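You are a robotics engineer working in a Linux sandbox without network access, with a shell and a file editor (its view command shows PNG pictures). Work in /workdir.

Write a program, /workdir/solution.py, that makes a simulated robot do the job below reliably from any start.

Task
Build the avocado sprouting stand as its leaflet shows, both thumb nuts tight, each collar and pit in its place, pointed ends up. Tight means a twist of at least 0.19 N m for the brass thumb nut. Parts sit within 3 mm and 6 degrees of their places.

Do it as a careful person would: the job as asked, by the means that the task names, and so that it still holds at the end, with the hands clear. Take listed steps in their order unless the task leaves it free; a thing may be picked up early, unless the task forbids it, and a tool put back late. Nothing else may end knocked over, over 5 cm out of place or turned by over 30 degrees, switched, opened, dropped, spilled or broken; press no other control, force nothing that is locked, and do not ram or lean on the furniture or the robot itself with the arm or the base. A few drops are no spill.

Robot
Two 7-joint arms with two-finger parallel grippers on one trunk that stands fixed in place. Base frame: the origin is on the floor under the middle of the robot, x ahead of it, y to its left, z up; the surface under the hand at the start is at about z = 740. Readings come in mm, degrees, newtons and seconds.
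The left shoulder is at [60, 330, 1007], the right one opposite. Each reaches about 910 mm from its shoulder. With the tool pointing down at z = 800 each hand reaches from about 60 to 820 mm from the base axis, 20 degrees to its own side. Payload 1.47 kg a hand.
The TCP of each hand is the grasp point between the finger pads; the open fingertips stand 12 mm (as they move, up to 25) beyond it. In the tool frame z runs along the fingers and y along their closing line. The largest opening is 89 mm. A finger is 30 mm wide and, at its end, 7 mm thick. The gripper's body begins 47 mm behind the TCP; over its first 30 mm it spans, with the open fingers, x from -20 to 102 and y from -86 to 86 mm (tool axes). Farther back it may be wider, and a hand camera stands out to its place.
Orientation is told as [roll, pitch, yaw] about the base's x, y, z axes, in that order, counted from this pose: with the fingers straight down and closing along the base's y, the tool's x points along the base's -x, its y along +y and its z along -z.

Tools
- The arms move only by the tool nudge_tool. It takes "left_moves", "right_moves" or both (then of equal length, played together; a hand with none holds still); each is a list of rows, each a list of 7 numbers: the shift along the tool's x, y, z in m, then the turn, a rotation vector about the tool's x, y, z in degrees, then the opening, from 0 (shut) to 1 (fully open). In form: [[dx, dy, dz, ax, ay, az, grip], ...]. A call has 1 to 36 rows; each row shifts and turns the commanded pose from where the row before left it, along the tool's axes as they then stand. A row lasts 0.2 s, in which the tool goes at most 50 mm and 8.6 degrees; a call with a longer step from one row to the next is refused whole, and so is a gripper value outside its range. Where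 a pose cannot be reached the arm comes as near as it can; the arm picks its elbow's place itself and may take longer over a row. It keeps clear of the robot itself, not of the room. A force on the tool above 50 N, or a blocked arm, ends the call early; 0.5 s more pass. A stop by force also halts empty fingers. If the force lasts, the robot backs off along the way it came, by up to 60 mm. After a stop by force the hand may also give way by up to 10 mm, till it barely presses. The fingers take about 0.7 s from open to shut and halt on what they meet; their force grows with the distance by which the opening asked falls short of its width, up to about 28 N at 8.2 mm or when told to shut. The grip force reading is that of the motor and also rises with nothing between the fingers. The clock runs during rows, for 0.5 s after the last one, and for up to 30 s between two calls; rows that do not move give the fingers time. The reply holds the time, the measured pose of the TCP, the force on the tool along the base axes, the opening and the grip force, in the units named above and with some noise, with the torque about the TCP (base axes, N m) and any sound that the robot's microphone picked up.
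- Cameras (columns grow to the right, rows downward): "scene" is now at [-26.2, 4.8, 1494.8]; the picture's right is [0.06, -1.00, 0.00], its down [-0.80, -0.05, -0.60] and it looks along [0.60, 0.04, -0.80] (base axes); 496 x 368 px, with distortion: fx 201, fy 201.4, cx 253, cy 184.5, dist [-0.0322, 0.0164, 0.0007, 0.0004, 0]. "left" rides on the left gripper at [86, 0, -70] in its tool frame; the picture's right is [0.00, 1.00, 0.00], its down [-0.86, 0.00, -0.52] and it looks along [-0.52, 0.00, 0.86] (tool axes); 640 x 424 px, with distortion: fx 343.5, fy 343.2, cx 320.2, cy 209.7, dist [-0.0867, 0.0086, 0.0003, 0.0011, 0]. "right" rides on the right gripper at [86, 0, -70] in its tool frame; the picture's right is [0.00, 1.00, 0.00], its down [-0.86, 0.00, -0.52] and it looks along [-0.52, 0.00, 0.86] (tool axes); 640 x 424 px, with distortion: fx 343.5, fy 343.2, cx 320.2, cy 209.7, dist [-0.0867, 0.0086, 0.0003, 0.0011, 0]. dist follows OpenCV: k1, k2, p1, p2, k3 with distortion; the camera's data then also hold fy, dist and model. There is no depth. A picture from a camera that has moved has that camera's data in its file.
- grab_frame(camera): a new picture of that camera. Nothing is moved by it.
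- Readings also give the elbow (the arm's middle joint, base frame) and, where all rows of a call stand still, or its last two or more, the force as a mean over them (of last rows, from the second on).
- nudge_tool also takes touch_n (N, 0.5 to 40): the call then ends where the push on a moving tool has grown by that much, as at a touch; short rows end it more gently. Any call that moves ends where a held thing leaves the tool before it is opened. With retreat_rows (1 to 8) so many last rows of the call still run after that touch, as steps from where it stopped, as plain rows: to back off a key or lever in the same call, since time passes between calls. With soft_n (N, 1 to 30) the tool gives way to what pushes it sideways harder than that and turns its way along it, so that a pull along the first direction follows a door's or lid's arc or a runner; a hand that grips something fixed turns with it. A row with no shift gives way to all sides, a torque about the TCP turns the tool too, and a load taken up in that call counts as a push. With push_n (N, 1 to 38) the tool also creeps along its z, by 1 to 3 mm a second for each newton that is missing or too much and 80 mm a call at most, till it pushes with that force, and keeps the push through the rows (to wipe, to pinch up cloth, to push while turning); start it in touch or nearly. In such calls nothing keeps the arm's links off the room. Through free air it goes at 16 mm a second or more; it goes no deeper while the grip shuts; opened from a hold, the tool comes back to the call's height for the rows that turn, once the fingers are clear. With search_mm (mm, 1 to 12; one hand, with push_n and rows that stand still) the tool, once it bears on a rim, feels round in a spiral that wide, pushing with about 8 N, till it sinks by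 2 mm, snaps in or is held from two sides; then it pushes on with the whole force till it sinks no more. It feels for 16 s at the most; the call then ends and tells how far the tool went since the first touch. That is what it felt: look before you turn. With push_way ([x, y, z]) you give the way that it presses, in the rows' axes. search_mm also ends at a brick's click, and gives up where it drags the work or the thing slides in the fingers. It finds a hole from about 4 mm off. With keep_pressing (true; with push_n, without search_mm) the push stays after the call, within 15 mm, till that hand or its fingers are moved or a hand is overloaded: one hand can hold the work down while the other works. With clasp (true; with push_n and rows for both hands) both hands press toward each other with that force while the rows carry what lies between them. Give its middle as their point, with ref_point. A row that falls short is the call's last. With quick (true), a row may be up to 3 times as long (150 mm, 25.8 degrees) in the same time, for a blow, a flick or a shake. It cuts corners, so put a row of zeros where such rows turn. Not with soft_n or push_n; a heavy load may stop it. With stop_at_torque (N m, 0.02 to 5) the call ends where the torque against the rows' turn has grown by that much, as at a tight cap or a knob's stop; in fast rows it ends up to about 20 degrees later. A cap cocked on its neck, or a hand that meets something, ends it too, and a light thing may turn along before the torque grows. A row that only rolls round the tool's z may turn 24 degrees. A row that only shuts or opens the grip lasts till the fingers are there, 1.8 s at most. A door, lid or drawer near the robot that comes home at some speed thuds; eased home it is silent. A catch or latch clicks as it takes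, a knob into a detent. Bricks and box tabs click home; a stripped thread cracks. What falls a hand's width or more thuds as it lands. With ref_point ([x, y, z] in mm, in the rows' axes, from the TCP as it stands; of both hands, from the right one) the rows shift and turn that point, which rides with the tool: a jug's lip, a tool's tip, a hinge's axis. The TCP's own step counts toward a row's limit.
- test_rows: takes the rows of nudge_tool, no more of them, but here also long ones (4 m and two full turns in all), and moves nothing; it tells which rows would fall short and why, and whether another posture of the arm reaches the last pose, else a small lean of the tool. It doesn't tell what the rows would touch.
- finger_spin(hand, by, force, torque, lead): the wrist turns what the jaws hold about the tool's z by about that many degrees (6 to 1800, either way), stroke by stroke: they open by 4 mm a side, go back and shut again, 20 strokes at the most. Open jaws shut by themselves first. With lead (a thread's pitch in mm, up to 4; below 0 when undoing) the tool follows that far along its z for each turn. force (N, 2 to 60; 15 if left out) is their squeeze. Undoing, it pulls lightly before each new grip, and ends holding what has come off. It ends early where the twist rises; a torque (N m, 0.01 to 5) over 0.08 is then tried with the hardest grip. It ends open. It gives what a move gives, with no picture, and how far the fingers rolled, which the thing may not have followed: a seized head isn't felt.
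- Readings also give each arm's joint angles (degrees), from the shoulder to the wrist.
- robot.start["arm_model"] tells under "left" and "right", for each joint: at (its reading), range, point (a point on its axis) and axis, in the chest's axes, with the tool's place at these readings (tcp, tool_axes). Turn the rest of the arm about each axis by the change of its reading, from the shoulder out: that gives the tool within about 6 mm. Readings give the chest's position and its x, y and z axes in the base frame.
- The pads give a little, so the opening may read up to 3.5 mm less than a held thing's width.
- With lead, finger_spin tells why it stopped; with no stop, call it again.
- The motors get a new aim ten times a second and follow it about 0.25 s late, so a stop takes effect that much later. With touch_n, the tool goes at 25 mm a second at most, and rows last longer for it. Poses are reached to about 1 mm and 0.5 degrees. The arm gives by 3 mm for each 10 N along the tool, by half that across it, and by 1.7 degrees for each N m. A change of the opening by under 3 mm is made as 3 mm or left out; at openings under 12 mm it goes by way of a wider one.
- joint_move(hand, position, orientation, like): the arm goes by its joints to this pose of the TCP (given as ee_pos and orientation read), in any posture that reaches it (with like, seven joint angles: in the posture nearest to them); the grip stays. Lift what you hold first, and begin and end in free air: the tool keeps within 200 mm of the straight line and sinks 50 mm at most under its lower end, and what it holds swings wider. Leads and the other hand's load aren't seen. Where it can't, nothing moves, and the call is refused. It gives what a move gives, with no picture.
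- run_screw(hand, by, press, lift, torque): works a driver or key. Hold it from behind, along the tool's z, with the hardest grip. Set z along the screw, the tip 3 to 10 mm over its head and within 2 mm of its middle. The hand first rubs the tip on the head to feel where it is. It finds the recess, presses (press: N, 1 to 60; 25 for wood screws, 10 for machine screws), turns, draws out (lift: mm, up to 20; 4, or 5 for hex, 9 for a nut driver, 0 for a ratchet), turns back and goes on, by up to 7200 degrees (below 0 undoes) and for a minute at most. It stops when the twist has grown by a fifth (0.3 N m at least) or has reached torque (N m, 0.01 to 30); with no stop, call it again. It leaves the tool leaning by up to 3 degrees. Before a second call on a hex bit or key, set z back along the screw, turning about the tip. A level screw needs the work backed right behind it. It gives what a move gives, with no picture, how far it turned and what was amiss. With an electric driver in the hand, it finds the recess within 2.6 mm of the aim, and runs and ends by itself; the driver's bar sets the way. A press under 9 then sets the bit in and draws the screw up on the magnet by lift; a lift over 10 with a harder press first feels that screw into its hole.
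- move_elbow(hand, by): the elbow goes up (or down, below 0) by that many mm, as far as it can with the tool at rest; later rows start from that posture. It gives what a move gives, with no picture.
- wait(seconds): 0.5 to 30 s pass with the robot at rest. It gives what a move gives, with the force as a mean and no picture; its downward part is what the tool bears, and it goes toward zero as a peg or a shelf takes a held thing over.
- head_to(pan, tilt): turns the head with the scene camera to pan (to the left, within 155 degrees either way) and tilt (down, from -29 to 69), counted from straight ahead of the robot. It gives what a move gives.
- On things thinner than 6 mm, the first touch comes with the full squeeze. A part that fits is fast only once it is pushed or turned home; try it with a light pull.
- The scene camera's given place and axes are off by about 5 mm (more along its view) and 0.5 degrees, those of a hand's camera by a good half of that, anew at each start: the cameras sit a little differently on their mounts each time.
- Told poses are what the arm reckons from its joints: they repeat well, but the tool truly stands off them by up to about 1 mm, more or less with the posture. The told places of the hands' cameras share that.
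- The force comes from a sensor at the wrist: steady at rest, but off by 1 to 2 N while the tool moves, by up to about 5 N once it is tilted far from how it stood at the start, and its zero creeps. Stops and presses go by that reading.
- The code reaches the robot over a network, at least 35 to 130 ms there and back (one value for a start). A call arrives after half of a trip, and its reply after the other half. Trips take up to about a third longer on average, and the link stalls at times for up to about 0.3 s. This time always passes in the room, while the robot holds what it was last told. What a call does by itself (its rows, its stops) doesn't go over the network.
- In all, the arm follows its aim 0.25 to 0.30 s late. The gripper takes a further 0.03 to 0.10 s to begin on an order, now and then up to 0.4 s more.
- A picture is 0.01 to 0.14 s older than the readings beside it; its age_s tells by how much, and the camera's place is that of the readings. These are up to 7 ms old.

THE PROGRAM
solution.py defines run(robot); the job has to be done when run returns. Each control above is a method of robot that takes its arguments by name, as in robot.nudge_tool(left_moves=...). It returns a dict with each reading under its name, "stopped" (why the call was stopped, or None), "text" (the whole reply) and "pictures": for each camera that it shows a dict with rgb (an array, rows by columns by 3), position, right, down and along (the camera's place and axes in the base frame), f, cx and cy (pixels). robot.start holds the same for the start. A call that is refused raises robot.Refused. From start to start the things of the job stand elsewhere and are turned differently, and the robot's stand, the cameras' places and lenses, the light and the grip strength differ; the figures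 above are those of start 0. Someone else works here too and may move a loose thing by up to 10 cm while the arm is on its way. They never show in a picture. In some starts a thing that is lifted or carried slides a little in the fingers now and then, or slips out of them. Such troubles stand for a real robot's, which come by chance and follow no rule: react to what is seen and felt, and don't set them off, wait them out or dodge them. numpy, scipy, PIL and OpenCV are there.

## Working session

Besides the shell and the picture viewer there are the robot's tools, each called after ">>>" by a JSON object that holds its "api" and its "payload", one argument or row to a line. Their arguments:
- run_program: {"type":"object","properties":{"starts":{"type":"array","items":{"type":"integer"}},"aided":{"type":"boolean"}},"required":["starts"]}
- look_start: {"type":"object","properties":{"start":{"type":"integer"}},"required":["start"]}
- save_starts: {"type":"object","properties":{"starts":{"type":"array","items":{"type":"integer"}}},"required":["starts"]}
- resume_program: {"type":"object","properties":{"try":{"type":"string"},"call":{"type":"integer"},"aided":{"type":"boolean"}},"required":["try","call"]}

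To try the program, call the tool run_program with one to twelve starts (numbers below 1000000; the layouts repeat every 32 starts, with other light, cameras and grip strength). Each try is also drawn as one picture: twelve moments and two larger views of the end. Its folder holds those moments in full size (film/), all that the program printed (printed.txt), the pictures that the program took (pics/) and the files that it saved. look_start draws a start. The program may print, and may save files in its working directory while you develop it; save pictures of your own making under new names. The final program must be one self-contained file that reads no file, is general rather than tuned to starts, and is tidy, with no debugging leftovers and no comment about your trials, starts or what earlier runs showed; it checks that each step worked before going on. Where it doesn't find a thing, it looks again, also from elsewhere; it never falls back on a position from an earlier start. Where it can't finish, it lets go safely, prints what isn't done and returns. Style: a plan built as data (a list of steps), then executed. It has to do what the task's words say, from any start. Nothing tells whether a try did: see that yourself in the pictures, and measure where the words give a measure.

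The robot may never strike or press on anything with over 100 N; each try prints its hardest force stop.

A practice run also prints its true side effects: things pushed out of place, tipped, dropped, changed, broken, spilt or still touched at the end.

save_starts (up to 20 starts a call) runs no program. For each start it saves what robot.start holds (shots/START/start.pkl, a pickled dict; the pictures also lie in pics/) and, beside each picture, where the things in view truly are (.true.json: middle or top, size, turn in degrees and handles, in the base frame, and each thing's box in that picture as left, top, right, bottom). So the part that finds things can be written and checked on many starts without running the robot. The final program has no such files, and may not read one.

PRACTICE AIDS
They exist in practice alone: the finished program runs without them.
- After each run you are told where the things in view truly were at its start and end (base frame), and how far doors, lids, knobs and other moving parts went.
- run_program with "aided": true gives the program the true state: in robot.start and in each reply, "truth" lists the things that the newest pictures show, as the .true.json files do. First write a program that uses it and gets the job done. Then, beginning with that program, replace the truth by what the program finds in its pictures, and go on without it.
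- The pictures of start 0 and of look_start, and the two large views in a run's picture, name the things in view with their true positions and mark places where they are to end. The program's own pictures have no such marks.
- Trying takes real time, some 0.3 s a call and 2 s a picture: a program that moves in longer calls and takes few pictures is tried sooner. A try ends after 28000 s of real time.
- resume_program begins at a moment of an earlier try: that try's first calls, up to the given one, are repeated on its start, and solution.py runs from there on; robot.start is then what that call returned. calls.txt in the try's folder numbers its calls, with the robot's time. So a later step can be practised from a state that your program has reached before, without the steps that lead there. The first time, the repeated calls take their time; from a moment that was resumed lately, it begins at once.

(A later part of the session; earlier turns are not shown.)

```bash
cd /workdir && dev/build.sh && cat src/00_head.py src/05_sizes.py src/10_geometry.py src/20_picture.py src/25_colour.py
```

```text
2498 lines
"""Build the avocado sprouting stand as its leaflet shows."""

import contextlib
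import functools
import itertools
import math

import cv2
import numpy as np
from scipy import ndimage
from scipy.optimize import least_squares
from scipy.spatial.transform import Rotation
# ---------------------------------------------------------------- sizes (mm)
# Each part's frame stands at the middle of its foot, with z along its height.

TABLE = 740.0
BASE_HEIGHT = 22.0
POST_X = 130.0
VASE_X = 78.0
STAKE_SPOT = (39.0, 21.0)
TENON = 15.0
POST_SHOULDER = 73.0
POST_HEIGHT = 92.0
RAIL_THICKNESS = 9.0
RAIL_Z = BASE_HEIGHT - TENON + POST_SHOULDER
RAIL_TOP = RAIL_Z + RAIL_THICKNESS
VASE_Z = 16.0
VASE_HEIGHT = 100.0
BORE = 23.75
SPIGOT = 8.0
COLLAR_HEIGHT = 18.0
COLLAR_Z = VASE_Z + VASE_HEIGHT - SPIGOT
PIT_Z = COLLAR_Z + 4.5
PIT_BELLY = 17.0
PIT_PROFILE = ((-0.4, 3), (0.7, 6.6), (2.9, 10.5), (6, 13.8), (10, 16.3), (14, 17.4), (17, 17.6), (21, 17.2), (26, 15.7),
               (31, 13.1), (36, 9.4), (40, 5.3), (42.7, 1.5))
STAKE_Z = 6.0
STAKE_LENGTH = 200.0
THREAD = 6.0
PIT_DROP = 0.8
RIM_ROOM = 1.2
TURNING_ROOM = 10.0
SHOVE = 40.0
HOLDER_FLOOR = 5.0
RACK_SEATS = {"bare": (-10.0, 0.0, 48.0), "sprouted": (50.0, 0.0, 48.0), "stake": (86.0, 0.0, 12.0)}

FULL_OPENING = 88.8
ARM_SPAN = 648.9
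WRIST_BACK = 246.8
WRIST_ASIDE = 76.0
CAMERA_SEAT = np.array([86.0, 0.0, -70.0])
# ---------------------------------------------------------------- geometry

TOOL_DOWN = np.diag([-1.0, 1.0, -1.0])
UP = np.array([0.0, 0.0, 1.0])


class Trouble(Exception):
    """A step did not work out."""


MISHAPS = (Trouble, ValueError, ArithmeticError, cv2.error)


def unit(v):
    return v / np.maximum(np.linalg.norm(v, axis=-1, keepdims=True), 1e-9)


def wrap(angle, period=360.0):
    return (angle + period / 2) % period - period / 2


def heading(v):
    return math.degrees(math.atan2(v[1], v[0]))


def compass(yaw):
    return np.array([math.cos(math.radians(yaw)), math.sin(math.radians(yaw)), 0.0])


def angle_between(a, b):
    return math.degrees(math.acos(np.clip(unit(a) @ unit(b), -1.0, 1.0)))


def rotation(vector):
    """The rotation matrix of a rotation vector in degrees."""
    return cv2.Rodrigues(np.radians(np.array(vector, float)))[0]


def rotation_vector(matrix):
    return Rotation.from_matrix(matrix).as_rotvec(degrees=True)


def swing(a, b):
    """The smallest rotation that takes direction a to direction b."""
    axis = np.cross(a, b)
    return rotation(unit(axis) * math.degrees(math.atan2(np.linalg.norm(axis), np.dot(a, b))))


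def frame(position=(0, 0, 0), turn=None):
    pose = np.eye(4)
    pose[:3, 3] = position
    if turn is not None:
        pose[:3, :3] = turn
    return pose


def flat(x, y, z, yaw=0.0):
    return frame((x, y, z), rotation((0, 0, yaw)))


def offset(six):
    """A pose from a shift (mm) and a rotation vector (degrees)."""
    return frame(six[:3], rotation(six[3:]))


def as_six(pose):
    return np.r_[pose[:3, 3], rotation_vector(pose[:3, :3])]


def inverse(pose):
    return frame(-pose[:3, :3].T @ pose[:3, 3], pose[:3, :3].T)


def moved(pose, points):
    return np.asarray(points, float) @ pose[:3, :3].T + pose[:3, 3]


def shifted(pose, by):
    return frame(pose[:3, 3] + by, pose[:3, :3])


def gap(a, b):
    """The level distance between two poses."""
    return float(np.linalg.norm(a[:2, 3] - b[:2, 3]))


def tilt(pose):
    return angle_between(pose[:3, 2], UP)


def posture_of(pose):
    """0 for a part that stands, 1 for one on its side, 2 for one upside down."""
    return round(tilt(pose) / 90)


def tool_turn(yaw, pitch=0.0, roll=0.0):
    """A tool orientation. A positive pitch lifts the camera's side and aims the fingers that way."""
    return rotation((0, 0, yaw)) @ rotation((roll, pitch, 0)) @ TOOL_DOWN


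def tool_angles(turn):
    """The yaw, pitch and roll that tool_turn takes."""
    yaw = heading((swing(turn[:, 2], -UP) @ turn @ TOOL_DOWN)[:, 0])
    roll, pitch, _ = rotation_vector(rotation((0, 0, -yaw)) @ turn @ TOOL_DOWN)
    return np.array([yaw, pitch, roll])


def ring(radius, z, centre=(0.0, 0.0), count=32):
    a = np.arange(count) * 2 * np.pi / count
    return np.c_[centre[0] + radius * np.cos(a), centre[1] + radius * np.sin(a), np.full(count, float(z))]


def rectangle(half_x, half_y, z, centre=(0.0, 0.0)):
    return np.array([[centre[0] + i * half_x, centre[1] + j * half_y, z]
                     for i, j in ((1, -1), (1, 1), (-1, 1), (-1, -1))], float)


def lattice(xs, ys, zs, spacing=1e9):
    """Points over the surface of a box; by default its corners."""
    axes = [np.linspace(lo, hi, max(2, int(math.ceil(abs(hi - lo) / spacing)) + 1)) for lo, hi in (xs, ys, zs)]
    points = np.stack(np.meshgrid(*axes, indexing="ij"), -1)
    outer = np.ones(points.shape[:3], bool)
    outer[1:-1, 1:-1, 1:-1] = False
    return points[outer]
# ---------------------------------------------------------------- pictures and edge fitting


class Picture:
    """One camera frame. Its pose follows the latest calibration: the camera's shift and turn on its mount, then the arm's offset."""

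    def __init__(self, data, mount, tool=None, opening=0.0):
        self.rgb = np.asarray(data["rgb"])
        u, _, vt = np.linalg.svd(np.array([data["right"], data["down"], data["along"]], float).T)
        self.told = frame(data["position"], u @ vt)
        self.focal = np.array([data["f"], data.get("fy", data["f"])], float)
        self.centre = np.array([data["cx"], data["cy"]], float)
        self.distortion = np.array(data.get("dist", np.zeros(5)), float)
        self.mount, self.told_tool, self.opening = mount, tool, opening
        self.smooth = cv2.GaussianBlur(self.rgb.astype(np.float32), (0, 0), 0.6)
        self.layers = {}

    @property
    def pose(self):
        return self.mounted(self.mount)

    def mounted(self, mount):
        return shifted(self.told @ offset(mount[:6]), mount[6:])

    @property
    def tool(self):
        return shifted(self.told_tool, self.mount[6:])

    @property
    def eye(self):
        return self.pose[:3, 3]

    @property
    def flat(self):
        """Whether it looks so nearly level that it cannot tell how far off a thing is."""
        return self.told[2, 2] > -0.6

    def pixels(self, points, pose=None):
        pose = self.pose if pose is None else pose
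        q = (np.asarray(points, float) - pose[:3, 3]) @ pose[:3, :3]
        depth = np.maximum(q[..., 2], 1.0)
        x, y = q[..., 0] / depth, q[..., 1] / depth
        k1, k2, p1, p2, k3 = self.distortion
        r2 = np.minimum(x * x + y * y, 3.0)
        gain = 1 + r2 * (k1 + r2 * (k2 + r2 * k3))
        bent = np.stack([x * gain + 2 * p1 * x * y + p2 * (r2 + 2 * x * x),
                         y * gain + p1 * (r2 + 2 * y * y) + 2 * p2 * x * y], -1)
        return bent * self.focal + self.centre

    def rays(self, pixels):
        pixels = np.asarray(pixels, float)
        plain = cv2.undistortPointsIter(((pixels - self.centre) / self.focal).reshape(-1, 1, 2), np.eye(3),
                                        self.distortion, None, None, (3, 30, 1e-7)).reshape(-1, 2)
        return unit(np.c_[plain, np.ones(len(plain))] @ self.pose[:3, :3].T).reshape(pixels.shape[:-1] + (3,))

    def on_level(self, pixels, z):
        rays = self.rays(pixels)
        return self.eye + rays * ((z - self.eye[2]) / np.minimum(rays[..., 2], -0.02))[..., None]

    def sample(self, image, pixels, outside=0.0):
        pixels = np.clip(pixels, -1e4, 1e4).astype(np.float32)
        if not pixels.size:
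            return np.zeros(pixels.shape[:-1] + image.shape[2:], np.float32)
        grid = pixels if pixels.ndim == 3 else pixels.reshape(1, -1, 2)
        values = cv2.remap(image, grid[..., 0], grid[..., 1], cv2.INTER_LINEAR, borderValue=outside)
        return values.reshape(pixels.shape[:-1] + image.shape[2:])

    def cover(self, pieces, grow=0):
        """The mask of what convex pieces, given by their corner points, cover."""
        mask = np.zeros(self.rgb.shape[:2], np.uint8)
        pose = self.pose
        for points in pieces:
            points = points[(points - pose[:3, 3]) @ pose[:3, 2] > 12]
            if len(points) > 2:
                corners = np.clip(self.pixels(points, pose), -3000, 3000) * 16
                cv2.fillConvexPoly(mask, cv2.convexHull(corners.astype(np.int32)), 1, shift=4)
        return cv2.dilate(mask, np.ones((2 * grow + 1,) * 2, np.uint8)) > 0

    def clear(self):
        """1 where neither the fingers nor the picture's border are in the way."""
        mask = np.zeros(self.rgb.shape[:2], np.float32)
        mask[3:-3, 3:-3] = 1
        mask[self.cover([moved(self.tool, p) for p in finger_pieces(self.opening)], 4)] = 0
        return mask

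    def tones(self):
        return cv2.split(tone(self).astype(np.float32))

    def layer(self, name):
        """How much each pixel looks like one of the colours. The last few are kept."""
        if name not in self.layers:
            self.layers = dict([*list(self.layers.items())[-2:], (name, LAYERS[name](*self.tones).astype(np.float32))])
        return self.layers[name]

    def recalibrated(self):
        vars(self).pop("clear", None)


class Edges:
    """Points on a model's edges (in its own frame), their directions, and the layer that is high to their left."""

    def __init__(self, points, tangents, layer):
        self.points, self.tangents, self.layer = points, tangents, layer

    def where(self, keep):
        return Edges(self.points[keep], self.tangents[keep], self.layer)


def loop_edges(corners, layer, spacing=2.0, trim=0.0, inward=True):
    """Edges along a closed loop that runs anticlockwise as the camera sees it."""
    corners = corners if inward else corners[::-1]
    points, tangents = [], []
    for a, b in zip(corners, np.roll(corners, -1, 0)):
        length = np.linalg.norm(b - a)
        if length > 2 * trim + 1e-6:
            count = max(1, int((length - 2 * trim) / spacing))
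            along = trim + (np.arange(count) + 0.5) / count * (length - 2 * trim)
            points.append(a + np.outer(along / length, b - a))
            tangents.append(np.tile((b - a) / length, (count, 1)))
    if not points:
        return Edges(np.zeros((0, 3)), np.zeros((0, 3)), layer)
    return Edges(np.vstack(points), np.vstack(tangents), layer)


def outline_edges(picture, pose, pieces, spacing=2.0):
    """The silhouette of a body made of convex pieces, each given as (corner points, layer)."""
    to_camera = inverse(picture.pose) @ pose

    def plain(points):
        q = moved(to_camera, points)
        return (1000 * q[:, :2] / np.maximum(q[:, 2:], 1.0)).astype(np.float32)

    hulls = [points[cv2.convexHull(plain(points), clockwise=True, returnPoints=False)[:, 0]] for points, _ in pieces]
    result = []
    for index, (hull, (_, layer)) in enumerate(zip(hulls, pieces)):
        if layer is None:
            continue
        edges = loop_edges(hull, layer, spacing)
        keep = np.ones(len(edges.points), bool)
        for other in hulls[:index] + hulls[index + 1:]:
            a = plain(other)
            along = unit(np.roll(a, -1, 0) - a)
            apart = plain(edges.points)[:, None] - a
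            keep &= (along[:, 0] * apart[..., 1] - along[:, 1] * apart[..., 0]).max(1) > 5
        result.append(edges.where(keep))
    return result


class Scan:
    """How much it looks like an edge, step by step across each point of a model's edges in one picture."""

    def __init__(self, picture, pose, edge_sets, reach, clear=None):
        self.picture = picture
        self.steps = np.arange(-reach - 3.0, reach + 3.01, 0.5)
        self.points = np.vstack([np.zeros((0, 3))] + [edges.points for edges in edge_sets])
        tangents = np.vstack([np.zeros((0, 3))] + [edges.tangents for edges in edge_sets])
        layers = np.array([edges.layer for edges in edge_sets for _ in edges.points], str)
        self.at = picture.pixels(moved(pose, self.points))
        along = unit(picture.pixels(moved(pose, self.points + 0.2 * tangents)) - self.at)
        self.normals = np.c_[-along[:, 1], along[:, 0]]
        lines = self.at[:, None] + self.steps[:, None] * self.normals[:, None]
        free = picture.sample(picture.clear if clear is None else clear, lines) > 0.99
        self.usable = ndimage.minimum_filter1d(free, 9, axis=1) & (np.abs(self.steps) <= reach)
        self.usable &= self.usable[:, [len(self.steps) // 2]]
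        colours = picture.sample(picture.smooth, lines)
        self.slope = np.linalg.norm(ndimage.gaussian_filter1d(colours, 1.2, 1, 1), axis=2)
        contrast = np.linalg.norm(ndimage.gaussian_filter1d(np.log(colours + 15), 1.2, 1, 1), axis=2)
        ridge = np.maximum(contrast - 0.8 * ndimage.uniform_filter1d(contrast, 13, axis=1), 0)
        self.sharp = self.usable * ridge / (ridge + 0.015)
        self.fall = self.sharp.copy()
        for layer in set(layers) - {"any"}:
            values = picture.sample(picture.layer(layer), lines[layers == layer])
            self.fall[layers == layer] = -7 * ndimage.gaussian_filter1d(values, 2.0, 1, 1) * self.usable[layers == layer]

    def shifts(self, pose, camera=None):
        """How far across its edge each point lies at another pose."""
        return np.sum((self.picture.pixels(moved(pose, self.points), camera) - self.at) * self.normals, 1)


class Matches(Scan):
    """Where a model's edge points were found in one picture: where their layer falls or, by_sharpness, at any sharp change."""

    def __init__(self, picture, pose, edge_sets, reach, clear=None, by_sharpness=False):
        super().__init__(picture, pose, edge_sets, reach, clear)
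        self.offered = int(self.usable.any(1).sum())
        evidence = self.sharp if by_sharpness else self.fall
        rows, columns = np.arange(len(self.at)), np.arange(len(self.steps))
        best = np.argmax(np.minimum(evidence, 1.0 + 0.1 * evidence) * (1 - 0.3 * (self.steps / reach) ** 2), 1)
        peak = np.clip(np.argmax(self.slope * (np.abs(columns - best[:, None]) <= 2), 1), 1, len(columns) - 2)
        before, top, after = (self.slope[rows, peak + k] for k in (-1, 0, 1))
        found = self.steps[peak] + 0.5 * np.clip(0.5 * (after - before) / np.maximum(2 * top - before - after, 1e-6), -1, 1)
        weights = ramp(evidence[rows, best], *((0.2, 0.8) if by_sharpness else (0.1, 0.5)))
        self.points, self.at, self.normals, self.found, self.weights = (
            values[weights > 0] for values in (self.points, self.at, self.normals, found, weights))

    def residuals(self, pose, scale, camera=None):
        """Robust residuals: far misses count for little."""
        misses = self.shifts(pose, camera) - self.found
        return np.sign(misses) * np.sqrt(self.weights * np.log1p((misses / scale) ** 2)) * scale

    def support(self, pose):
        return float(np.sum((np.abs(self.shifts(pose) - self.found) < 1.2) * np.minimum(2 * self.weights, 1)))


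class Fit:
    """A pose, place(x), to be fitted to pictures, with x expected within spread of zero."""

    def __init__(self, pictures, edges_of, place, spread, masks=None):
        self.views = list(zip(pictures, masks or [None] * len(pictures)))
        self.edges_of, self.place, self.spread = edges_of, place, np.asarray(spread, float)
        self.x = np.zeros(len(spread))
        self.agreement = 0.0

    @property
    def pose(self):
        return self.place(self.x)

    def follow(self, reaches, by_sharpness=False):
        """Draw the edges to the nearest matches, within ever fewer pixels."""
        for reach in reaches:
            pose = self.pose
            matches = [Matches(p, pose, self.edges_of(p, pose), reach, mask, by_sharpness) for p, mask in self.views]

            def residuals(x):
                trial = self.place(x)
                return np.concatenate([m.residuals(trial, max(0.6, reach / 4)) for m in matches] + [x / self.spread])

            self.x = least_squares(residuals, self.x, x_scale=self.spread, max_nfev=12).x
        self.agreement = sum(m.support(self.pose) for m in matches) / max(sum(m.offered for m in matches), 25)
        return self

    def explore(self, reach, share):
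        """Try very many poses within a share of the spread and go to the one that has most edges on its side."""
        pose, dice = self.pose, np.random.default_rng(0)
        scans = [Scan(p, pose, self.edges_of(p, pose), reach, mask) for p, mask in self.views]
        used = np.concatenate([scan.usable.any(1) for scan in scans])
        evidence = np.vstack([scan.sharp * (0.6 + 0.4 * np.clip(scan.fall, -1, 1)) for scan in scans])[used]
        rates = np.array([np.concatenate([scan.shifts(self.place(self.x + 0.05 * step)) for scan in scans])[used] / 0.05
                          for step in np.diag(self.spread)], np.float32)
        rows, middle = np.arange(len(evidence)), evidence.shape[1] // 2
        best, scatter = np.zeros((1, len(self.x))), share
        for blur in (4.0, 2.5, 1.5, 0.8):
            trials = np.vstack([best, best[dice.integers(len(best), size=2500)] + scatter * dice.normal(size=(2500, len(self.x)))])
            columns = np.clip(2 * trials.astype(np.float32) @ rates + (middle + 0.5), 0, 2 * middle).astype(int)
            scores = (ndimage.gaussian_filter1d(evidence, blur, 1)[rows, columns].sum(1) * math.sqrt(1 + blur * blur / 4)
                      - 0.004 * len(rows) * np.sum((trials + self.x / self.spread) ** 2, 1))
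            best, scatter = trials[np.argsort(-scores)[:40]], scatter / 3
        self.x = self.x + best[0] * self.spread
        return self

    def pin_down(self, reach=24):
        return self.explore(reach, 1.0).explore(8, 0.25).follow((1.5, 1.5), by_sharpness=True)
# ---------------------------------------------------------------- colours


def ramp(values, zero, one):
    return np.clip((values - zero) / (one - zero), 0.0, 1.0)


def tone(picture):
    """Redness, blueness and lightness (all logarithmic), counted from the table top's colour, which is about as grey as the fingers."""
    logs = np.log(picture.smooth + 8)
    values = np.dstack([logs[..., 0] - logs[..., 1], logs[..., 2] - logs[..., 1], logs[..., 1]])
    rows, columns = np.mgrid[2:values.shape[0]:5, 2:values.shape[1]:5]
    spots = picture.on_level(np.dstack([columns, rows]), TABLE)
    some = cv2.blur(values, (3, 3))[rows, columns]
    clear = picture.clear[rows, columns] > 0
    fingers = some[~clear & (some[..., 2] < math.log(75))]
    cast = np.median(fingers[:, :2], 0) + (-0.055, 0.05) if len(fingers) > 50 else (0.01, -0.05)
    grey = clear & (np.abs(some[..., :2] - cast).max(2) < 0.12) & (some[..., 2] > math.log(55)) & (some[..., 2] < math.log(240))
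    near = grey & (spots[..., 0] > 240) & (spots[..., 0] < 800) & (np.abs(spots[..., 1]) < 560)
    some = some[near if near.sum() > 150 else grey]
    if len(some) < 20:
        return values - (*cast, 5.0)
    counts, reds, blues = np.histogram2d(some[:, 0], some[:, 1], 70, [[-0.35, 0.35]] * 2)
    i, j = np.unravel_index(ndimage.gaussian_filter(counts, 1.5).argmax(), counts.shape)
    return values - np.median(some[np.hypot(some[:, 0] - reds[i] - 0.005, some[:, 1] - blues[j] - 0.005) < 0.04], 0)


LAYERS = {
    "dark": lambda red, blue, light: -1.5 * light,
    "black": lambda red, blue, light: ramp(light, -0.5, -1.1),
    "walnut": lambda red, blue, light: ramp(red, 0.06, 0.18) * ramp(blue + 0.9 * red, -0.14, -0.05) * ramp(light, 0.25, 0.0),
    "pine": lambda red, blue, light: (ramp(blue, -0.12, -0.24) * ramp(blue, -0.7, -0.55) * ramp(blue + 1.3 * red, 0.03, -0.04)
                                      * ramp(red, -0.02, 0.04)),
    "paper": lambda red, blue, light: cv2.morphologyEx(ramp(light, 0.08, 0.32) * ramp(blue, -0.25, -0.15),
                                                       cv2.MORPH_CLOSE, np.ones((5, 5))),
    "table": lambda red, blue, light: ramp(np.hypot(red, 0.6 * blue), 0.1, 0.06) * ramp(light, -0.7, -0.5),
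    "brass": lambda red, blue, light: ramp(blue, -0.35, -0.7) * ramp(red, -0.05, 0.03) * ramp(red, 0.58, 0.45),
    "yellow": lambda red, blue, light: ramp(blue, -0.35, -0.65) * ramp(red, -0.05, 0.03) * ramp(red, 0.58, 0.45),
    "teal": lambda red, blue, light: ramp(red, -0.15, -0.42) * ramp(blue, -0.3, -0.15),
    "white": lambda red, blue, light: ramp(light, -0.05, 0.3) * ramp(np.hypot(red - 0.02, blue + 0.03), 0.17, 0.09),
    "glass": lambda red, blue, light: (ramp(-red - 0.6 * blue, 0.005, 0.08) * ramp(-red - 0.6 * blue, 0.35, 0.25)
                                       * ramp(red, 0.06, 0.02)),
    "tint": lambda red, blue, light: -red - 0.6 * blue,
    "pit": lambda red, blue, light: ramp(red, 0.2, 0.34) * ramp(blue, -0.22, -0.34) * ramp(blue, -0.75, -0.6),
    "stem": lambda red, blue, light: ramp(red, 0.12, 0.04) * ramp(blue, -0.08, -0.3) * ramp(light, 0.1, -0.15),
    "root": lambda red, blue, light: ramp(blue, -0.06, -0.16) * ramp(light, -0.4, -0.1) * ramp(red, 0.2, 0.14),
    "bamboo": lambda red, blue, light: ramp(blue, -0.15, -0.5),
    "straw": lambda red, blue, light: np.exp(light) * (1 - np.exp(blue)) * ramp(cv2.erode(blue, np.ones((5, 5))), -1.3, -1.0),
}
```

```bash
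cd /workdir && cat src/30_models.py src/35_calibration.py
```

```text
# ---------------------------------------------------------------- shapes


def finger_reach(opening):
    """How far the fingertips stand beyond the TCP; they swing forward on their links as they close."""
    return math.sqrt(55.0 ** 2 - (opening / 2 - 8.9) ** 2) - 30.0


def finger_pieces(opening, spacing=1e9):
    """The fingers as convex pieces in the tool's frame."""
    tip, inner = finger_reach(opening) - 1.5, opening / 2
    pieces = [lattice((-15, 15), (inner, inner + 7), (tip - 38, tip), spacing),
              lattice((-12, 12), (inner + 7, inner + 13), (tip - 40, tip - 10), spacing),
              lattice((-15, 15), (inner + 3, inner + 20), (tip - 54, tip - 35), spacing),
              lattice((-10, 10), (inner + 16, inner + 34), (tip - 66, tip - 44), 2 * spacing),
              lattice((-9, 9), (inner + 30, inner + 46), (tip - 84, tip - 56), 2 * spacing)]
    return pieces + [p * (1, -1, 1) for p in pieces]


def drum(radius, low, high, centre=(0.0, 0.0)):
    return np.vstack([ring(radius, low, centre), ring(radius, high, centre)])


def block(half_x, half_y, low, high, centre=(0.0, 0.0)):
    return np.vstack([rectangle(half_x, half_y, low, centre), rectangle(half_x, half_y, high, centre)])


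class Solid:
    """An upright cylinder (one half size) or box (two) that the grippers keep clear of."""

    def __init__(self, halves, low, high, seat=np.eye(4)):
        self.halves = np.atleast_1d(np.array(halves, float))
        self.half_height = (high - low) / 2
        self.seat = seat @ frame((0, 0, (low + high) / 2))
        self.corners = moved(self.seat, block(self.halves[0], self.halves[-1], -self.half_height, self.half_height))

    def distance(self, points, pose):
        return float(self.distances(points, pose).min())

    def distances(self, points, pose):
        """How far each point is from this solid; below zero if inside."""
        q = np.abs(moved(inverse(pose @ self.seat), points))
        sides = np.linalg.norm(q[:, :2], axis=1, keepdims=True) if len(self.halves) == 1 else q[:, :2]
        beyond = np.c_[sides - self.halves, q[:, 2] - self.half_height]
        return np.linalg.norm(np.maximum(beyond, 0), axis=1) + np.minimum(beyond.max(1), 0)

    def cloud(self, spacing=14):
        h = self.half_height
        if len(self.halves) == 2:
            return moved(self.seat, lattice(*[(-half, half) for half in self.halves], (-h, h), spacing))
        rings = [ring(self.halves[0], z, count=4 + int(self.halves[0] / 2)) for z in np.linspace(-h, h, 2 + int(h / 8))]
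        return moved(self.seat, np.vstack(rings))


FOREARM = Solid((150, 78), -48, 48, frame((100, 0, 0)))
GRIPPER_SOLIDS = {Solid((24.5, 52), -80, -47, frame((3.5, 0, 0))): 14, Solid((38, 52), -160, -80): 25,
                  Solid((12.5, 20), -120, -82, frame((-45.5, 0, 0))): 14, Solid((18, 16), -100, -62, frame((92, 0, 0))): 14,
                  Solid((18, 6), -122, -92, frame((56, 0, 0))): 16}
GRIPPER_BODY = np.vstack([solid.cloud(spacing) for solid, spacing in GRIPPER_SOLIDS.items()]
                         + [ring(46, z, count=12) for z in (-180, -210, -240, -270)])


@functools.lru_cache(maxsize=None)
def gripper_cloud(opening):
    return np.vstack(finger_pieces(opening, 8) + [GRIPPER_BODY])


def creases(half_x, half_y, low, high):
    """The twelve edges of a box."""
    foot, top = rectangle(half_x, half_y, low), rectangle(half_x, half_y, high)
    return [loop_edges(foot, "any", 3.0), loop_edges(top, "any", 3.0)] + [
        loop_edges(np.array(ends), "any", 6.0) for ends in zip(foot, top)]


def circle(radius, z, centre=(0.0, 0.0)):
    return loop_edges(ring(radius, z, centre, 72 if radius > 8 else 24), "any", 5.0)


class Kind:
    """What a sort of thing looks like and how it is held.

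    pieces: its convex pieces, each with the colour layer that shows it (or None).
    solids: the room that it takes up. foliage: the room that its leaves may take up.
    slices: (height, half sizes) of level cuts through it, to find it by.
    lines: its creases and rims.
    rims: outlines of dark holes in its upper face. bores: (radius, from, to, centre) of holes to see through.
    width: its width between the pads. low: the height on it that the fingers reach down to.
    sides: in how many turns about its axis it is the same (0 if round).
    seen: the least merit of a fit that shows it; glimpsed: the same where it is expected.
    """

    def __init__(self, pieces, solids, slices=(), lines=(), rims=(), bores=(), width=0.0, low=0.0, sides=0, spacing=1.5,
                 layer=None, foliage=(), seen=0.9, glimpsed=0.9):
        self.pieces, self.slices, self.lines, self.rims, self.bores = pieces, slices, lines, rims, bores
        self.solids = [*solids, *foliage]
        self.width, self.low, self.sides, self.spacing = width, low, sides, spacing
        self.seen, self.glimpsed = seen, glimpsed
        self.layer = layer or pieces[0][1]
        self.height = max(points[:, 2].max() for points, _ in pieces)
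        self.core, self.cloud = (np.vstack([solid.cloud() for solid in group]) for group in (solids, self.solids))
        self.middle = PIT_BELLY if self.layer == "pit" else (pieces[0][0][:, 2].min() + pieces[0][0][:, 2].max()) / 2

    @property
    def stands(self):
        """Whether it stands safely on the bare table."""
        return self.layer != "pit" and self.height < 3 * self.width

    def rest(self, posture):
        """Its pose on a level, with its middle over the origin: upright, on its side and pointing along x, or upside down."""
        return frame(((0, 0, 0), (-self.middle, 0, self.width / 2), (0, 0, self.height))[posture], rotation((0, 90 * posture, 0)))

    def settled(self, pose):
        """The pose in which it rests on the table if it nearly does so at this one; else this pose."""
        posture, middle = posture_of(pose), moved(pose, (0, 0, self.middle))
        rest = flat(*middle[:2], TABLE, heading(pose[:, 2 * (posture == 1)])) @ self.rest(posture)
        near = angle_between(pose[:3, 2], rest[:3, 2]) < 8 and -8 < middle[2] - moved(rest, (0, 0, self.middle))[2] < 3
        return rest if near and self.layer != "pit" and posture else pose

    def reversed(self, pose):
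        """The pose with the thing turned end for end in the same room."""
        return pose @ frame((0, 0, 2 * self.middle), rotation((0, 180, 0)))

    def shape(self, pose):
        return [moved(pose, points) for points, _ in self.pieces]

    def outline(self, picture, pose):
        edges = outline_edges(picture, pose, self.pieces, self.spacing)
        eye = moved(inverse(pose), picture.eye)
        for corners in self.rims:
            if eye[2] > corners[0, 2] + 15:
                edges.append(loop_edges(corners, "dark", 1.0, 1.5 if len(corners) == 4 else 0.0))
        for radius, low, high, centre in self.bores:
            bore = loop_edges(ring(radius, high, centre, 48), self.layer, 4.0, inward=False)
            wall_in_view = np.sum((bore.points[:, :2] - centre) * (eye - bore.points)[:, :2], 1) < 0
            bore.points[wall_in_view, 2] = low
            through = bore.points + (eye - bore.points) * ((low + high - 2 * bore.points[:, 2:]) / (eye[2] - bore.points[:, 2:]))
            edges.append(bore.where(np.linalg.norm(through[:, :2] - centre, axis=1) < radius))
        return edges

    def all_edges(self, picture, pose):
        """Its outline, with the creases and rims that it does not hide itself."""
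        edges, eye = self.outline(picture, pose), moved(inverse(pose), picture.eye)
        for line in self.lines:
            sight = line.points + np.geomspace(2, 120, 16)[:, None, None] * unit(eye - line.points)
            depths = np.min([solid.distances(sight.reshape(-1, 3), np.eye(4)) for solid in self.solids], 0)
            edges.append(line.where((depths.reshape(sight.shape[:2]) > -0.5).all(0) | (self.layer == "glass")))
        return edges


def collar_kind(colour):
    return Kind([(drum(28, SPIGOT, COLLAR_HEIGHT), colour), (drum(19.5, 0, SPIGOT), None)],
                [Solid(28, SPIGOT, COLLAR_HEIGHT), Solid(19.5, 0, SPIGOT)], [(15, 27)],
                [circle(28, COLLAR_HEIGHT), circle(28, SPIGOT), circle(22, COLLAR_HEIGHT), circle(19.5, 0), circle(11, 0)],
                width=56, low=3.5)


def pit_kind(root, stem, leaves):
    """Root and shoot grow crooked, so only their nearer halves count as its outline."""
    pieces = [(np.vstack([ring(radius, z, count=24) for z, radius in PIT_PROFILE]), "pit")]
    solids = [Solid(12, 0, 6), Solid(17.5, 6, 27), Solid(12, 27, 43)]
    if stem:
        pieces += [(drum(2, -root / 2, 0), "root"), (drum(1.8, 43, 43 + stem / 2), "stem"),
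                   (drum(2, -root, -root / 2), None), (drum(1.8, 43 + stem / 2, 43 + stem), None)]
        solids += [Solid(4, -root, 0), Solid(4, 43, 43 + stem)]
    if leaves:
        pieces.append((drum(leaves / 2, 43 + stem, 58 + stem), None))
    return Kind(pieces, solids, [(PIT_BELLY, 16)], width=35, foliage=[Solid(leaves, 43 + stem, 63 + stem)] if leaves else [])


def board_kind(half_x, half_y, height, layer="pine", circles=(), **more):
    return Kind([(block(half_x, half_y, 0, height), layer)], [Solid((half_x, half_y), 0, height)], [(height, (half_x, half_y))],
                creases(half_x, half_y, 0, height) + [circle(radius, height, centre) for radius, centre in circles],
                **{"sides": 2, "spacing": 3.0, **more})


VASE_HOLES = [(BORE, (x, 0)) for x in (-VASE_X, 0, VASE_X)]
LEAFLET_FACE = frame((0, -10, 0), rotation((-28, 0, 0)))
LEAFLET = Kind([(moved(LEAFLET_FACE, block(210, 0.5, 0, 297)), "paper")],
               [Solid((210, 4), 0, 297, LEAFLET_FACE), Solid((140, 70), 0, 100, frame((0, 115, 0)))],
               [(0, (210, 10))], sides=1, spacing=6.0)
REST = board_kind(141, 39, 6)
REST.solids += [Solid((5, 39), 6, 17.5, frame((x, 0, 0))) for x in (-110, 110)]
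HOLDER = board_kind(48, 20, 20, width=40, low=8)
RACK = board_kind(100, 25.5, 52, width=51, low=40)
BASE = board_kind(147, 42, BASE_HEIGHT, "walnut", VASE_HOLES, width=84, low=3, sides=1,
                  rims=[rectangle(7.25, 7.25, BASE_HEIGHT, (x, 0)) for x in (-POST_X, POST_X)]
                  + [ring(3.5, BASE_HEIGHT, STAKE_SPOT, 16)])
RAIL = board_kind(145, 30, RAIL_THICKNESS, "walnut", VASE_HOLES + [(3.5, at) for at in (STAKE_SPOT, (-POST_X, 0), (POST_X, 0))],
                  width=60, low=1.5, sides=1, bores=[(radius, 0, RAIL_THICKNESS, centre) for radius, centre in VASE_HOLES])
STAND = Kind([*BASE.pieces, (block(145, 30, RAIL_Z, RAIL_TOP), "walnut")], [*BASE.solids, Solid((145, 30), RAIL_Z, RAIL_TOP)],
             BASE.slices, BASE.lines + [Edges(line.points + RAIL_Z * UP, line.tangents, "any") for line in RAIL.lines[:-2]],
             bores=[(radius, RAIL_Z, RAIL_TOP, centre) for radius, centre in VASE_HOLES],
             width=62, low=RAIL_Z - 3, sides=1, spacing=3.0)
STAND_ROOM = Solid((147, 36), 0, RAIL_TOP)
POST = Kind([(block(9.8, 9.8, TENON, POST_SHOULDER), "dark"), (block(6.8, 6.8, 1, TENON), "any"),
             (drum(3, POST_SHOULDER, POST_HEIGHT), "any")],
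            [Solid((7, 7), 0, TENON), Solid((10, 10), TENON, POST_SHOULDER), Solid(3, POST_SHOULDER, POST_HEIGHT)],
            [(30, 10), (50, 10), (68, 10)], creases(9.8, 9.8, TENON, POST_SHOULDER), width=20, low=48, sides=4, layer="walnut")
NUT = Kind([(np.vstack([drum(12, 3.8, 14.6), ring(11, 16)]), "brass"), (drum(7.3, 0, 4), None)], [Solid(12, 3.8, 16), Solid(7.3, 0, 4)],
           [(12, 12)], [circle(11, 16), circle(3.5, 0)], width=24, low=3.5)
VASE = Kind([(drum(23, 0, VASE_HEIGHT), "glass")], [Solid(23, 0, VASE_HEIGHT)], [(5, 22), (50, 22), (97, 22)],
            [circle(23, VASE_HEIGHT)], width=46, low=78, spacing=2.5)
STAKE = Kind([(drum(3, 0, STAKE_LENGTH), "bamboo")], [Solid(3, 0, STAKE_LENGTH)], [], [circle(3, 0), circle(3, STAKE_LENGTH)],
             width=6, low=176, spacing=2.5, seen=1.15, glimpsed=0.7)
COLLARS = {colour: collar_kind(colour) for colour in ("white", "teal", "yellow")}
PITS = {"bare": pit_kind(0, 0, 0), "sprouted": pit_kind(26, 24, 0), "leafy": pit_kind(39, 58, 23)}
STOCK = {POST: 2, RAIL: 1, NUT: 2, VASE: 3, STAKE: 1, **dict.fromkeys([*COLLARS.values(), *PITS.values()], 1)}
# ---------------------------------------------------------------- calibration


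def fingertip_edges(opening):
    """The edges of the open fingers that a hand's camera sees against the table."""
    tip = finger_reach(opening) - 1.8
    share = np.linspace(0, 1, 12)[:, None]
    edges = []
    for side in (1, -1):
        y = side * opening / 2
        for ends in (((-14.1, y, tip - 22), (-14.1, y, tip - 4)), ((-10, y, tip), (11, y, tip)),
                     ((15, y + side * 1.5, tip), (15, y + side * 5, tip))):
            a, b = np.array(ends[::-side], float)
            edges.append(Edges(a + share * (b - a), np.tile(unit(b - a), (len(share), 1)), "black"))
    return edges


def calibrate(pictures, mounts, base):
    """Fit both hands' mounts to their own fingers and to the stand's base. Gives the base's pose and the share of edges that agree."""
    everywhere = np.ones(pictures[0].rgb.shape[:2], np.float32)
    sides = [int(picture.mount is mounts[1]) for picture in pictures]
    spread = np.r_[np.tile([3, 3, 6, 0.4, 0.4, 0.4, 1, 1, 1.5], 2), 10, 10, 3, np.full(3 * len(pictures), 0.3)]
    x = np.r_[mounts[0], mounts[1], np.zeros(len(spread) - 18)]

    def bases(y):
        return [shifted(base @ flat(y[18], y[19], 0, y[20]), slack) for slack in y[21:].reshape(-1, 3)]

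    for finger_range, base_range in ((30, 0), (12, 12), (6, 6), (3, 3), (2, 2)):
        fingers = [Matches(p, p.tool, fingertip_edges(p.opening), finger_range, everywhere) for p in pictures]
        boards = [Matches(p, pose, BASE.outline(p, pose) if base_range else [], max(base_range, 1))
                  for p, pose in zip(pictures, bases(x))]

        def residuals(y):
            terms = [y / spread]
            for picture, side, finger, board, pose in zip(pictures, sides, fingers, boards, bases(y)):
                mount = y[9 * side:9 * side + 9]
                camera = picture.mounted(mount)
                terms.append(0.7 * finger.residuals(shifted(picture.told_tool, mount[6:]), max(1.0, finger_range / 3), camera))
                terms.append(board.residuals(pose, max(0.5, base_range / 4), camera))
            return np.concatenate(terms)

        x = least_squares(residuals, x, x_scale=spread, max_nfev=8).x
        mounts[0][:], mounts[1][:] = x[:9], x[9:18]
        for picture in pictures:
            picture.recalibrated()
    agreement = sum(m.support(pose) for m, pose in zip(boards, bases(x))) / max(sum(m.offered for m in boards), 100)
    return base @ flat(x[18], x[19], 0, x[20]), agreement
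```

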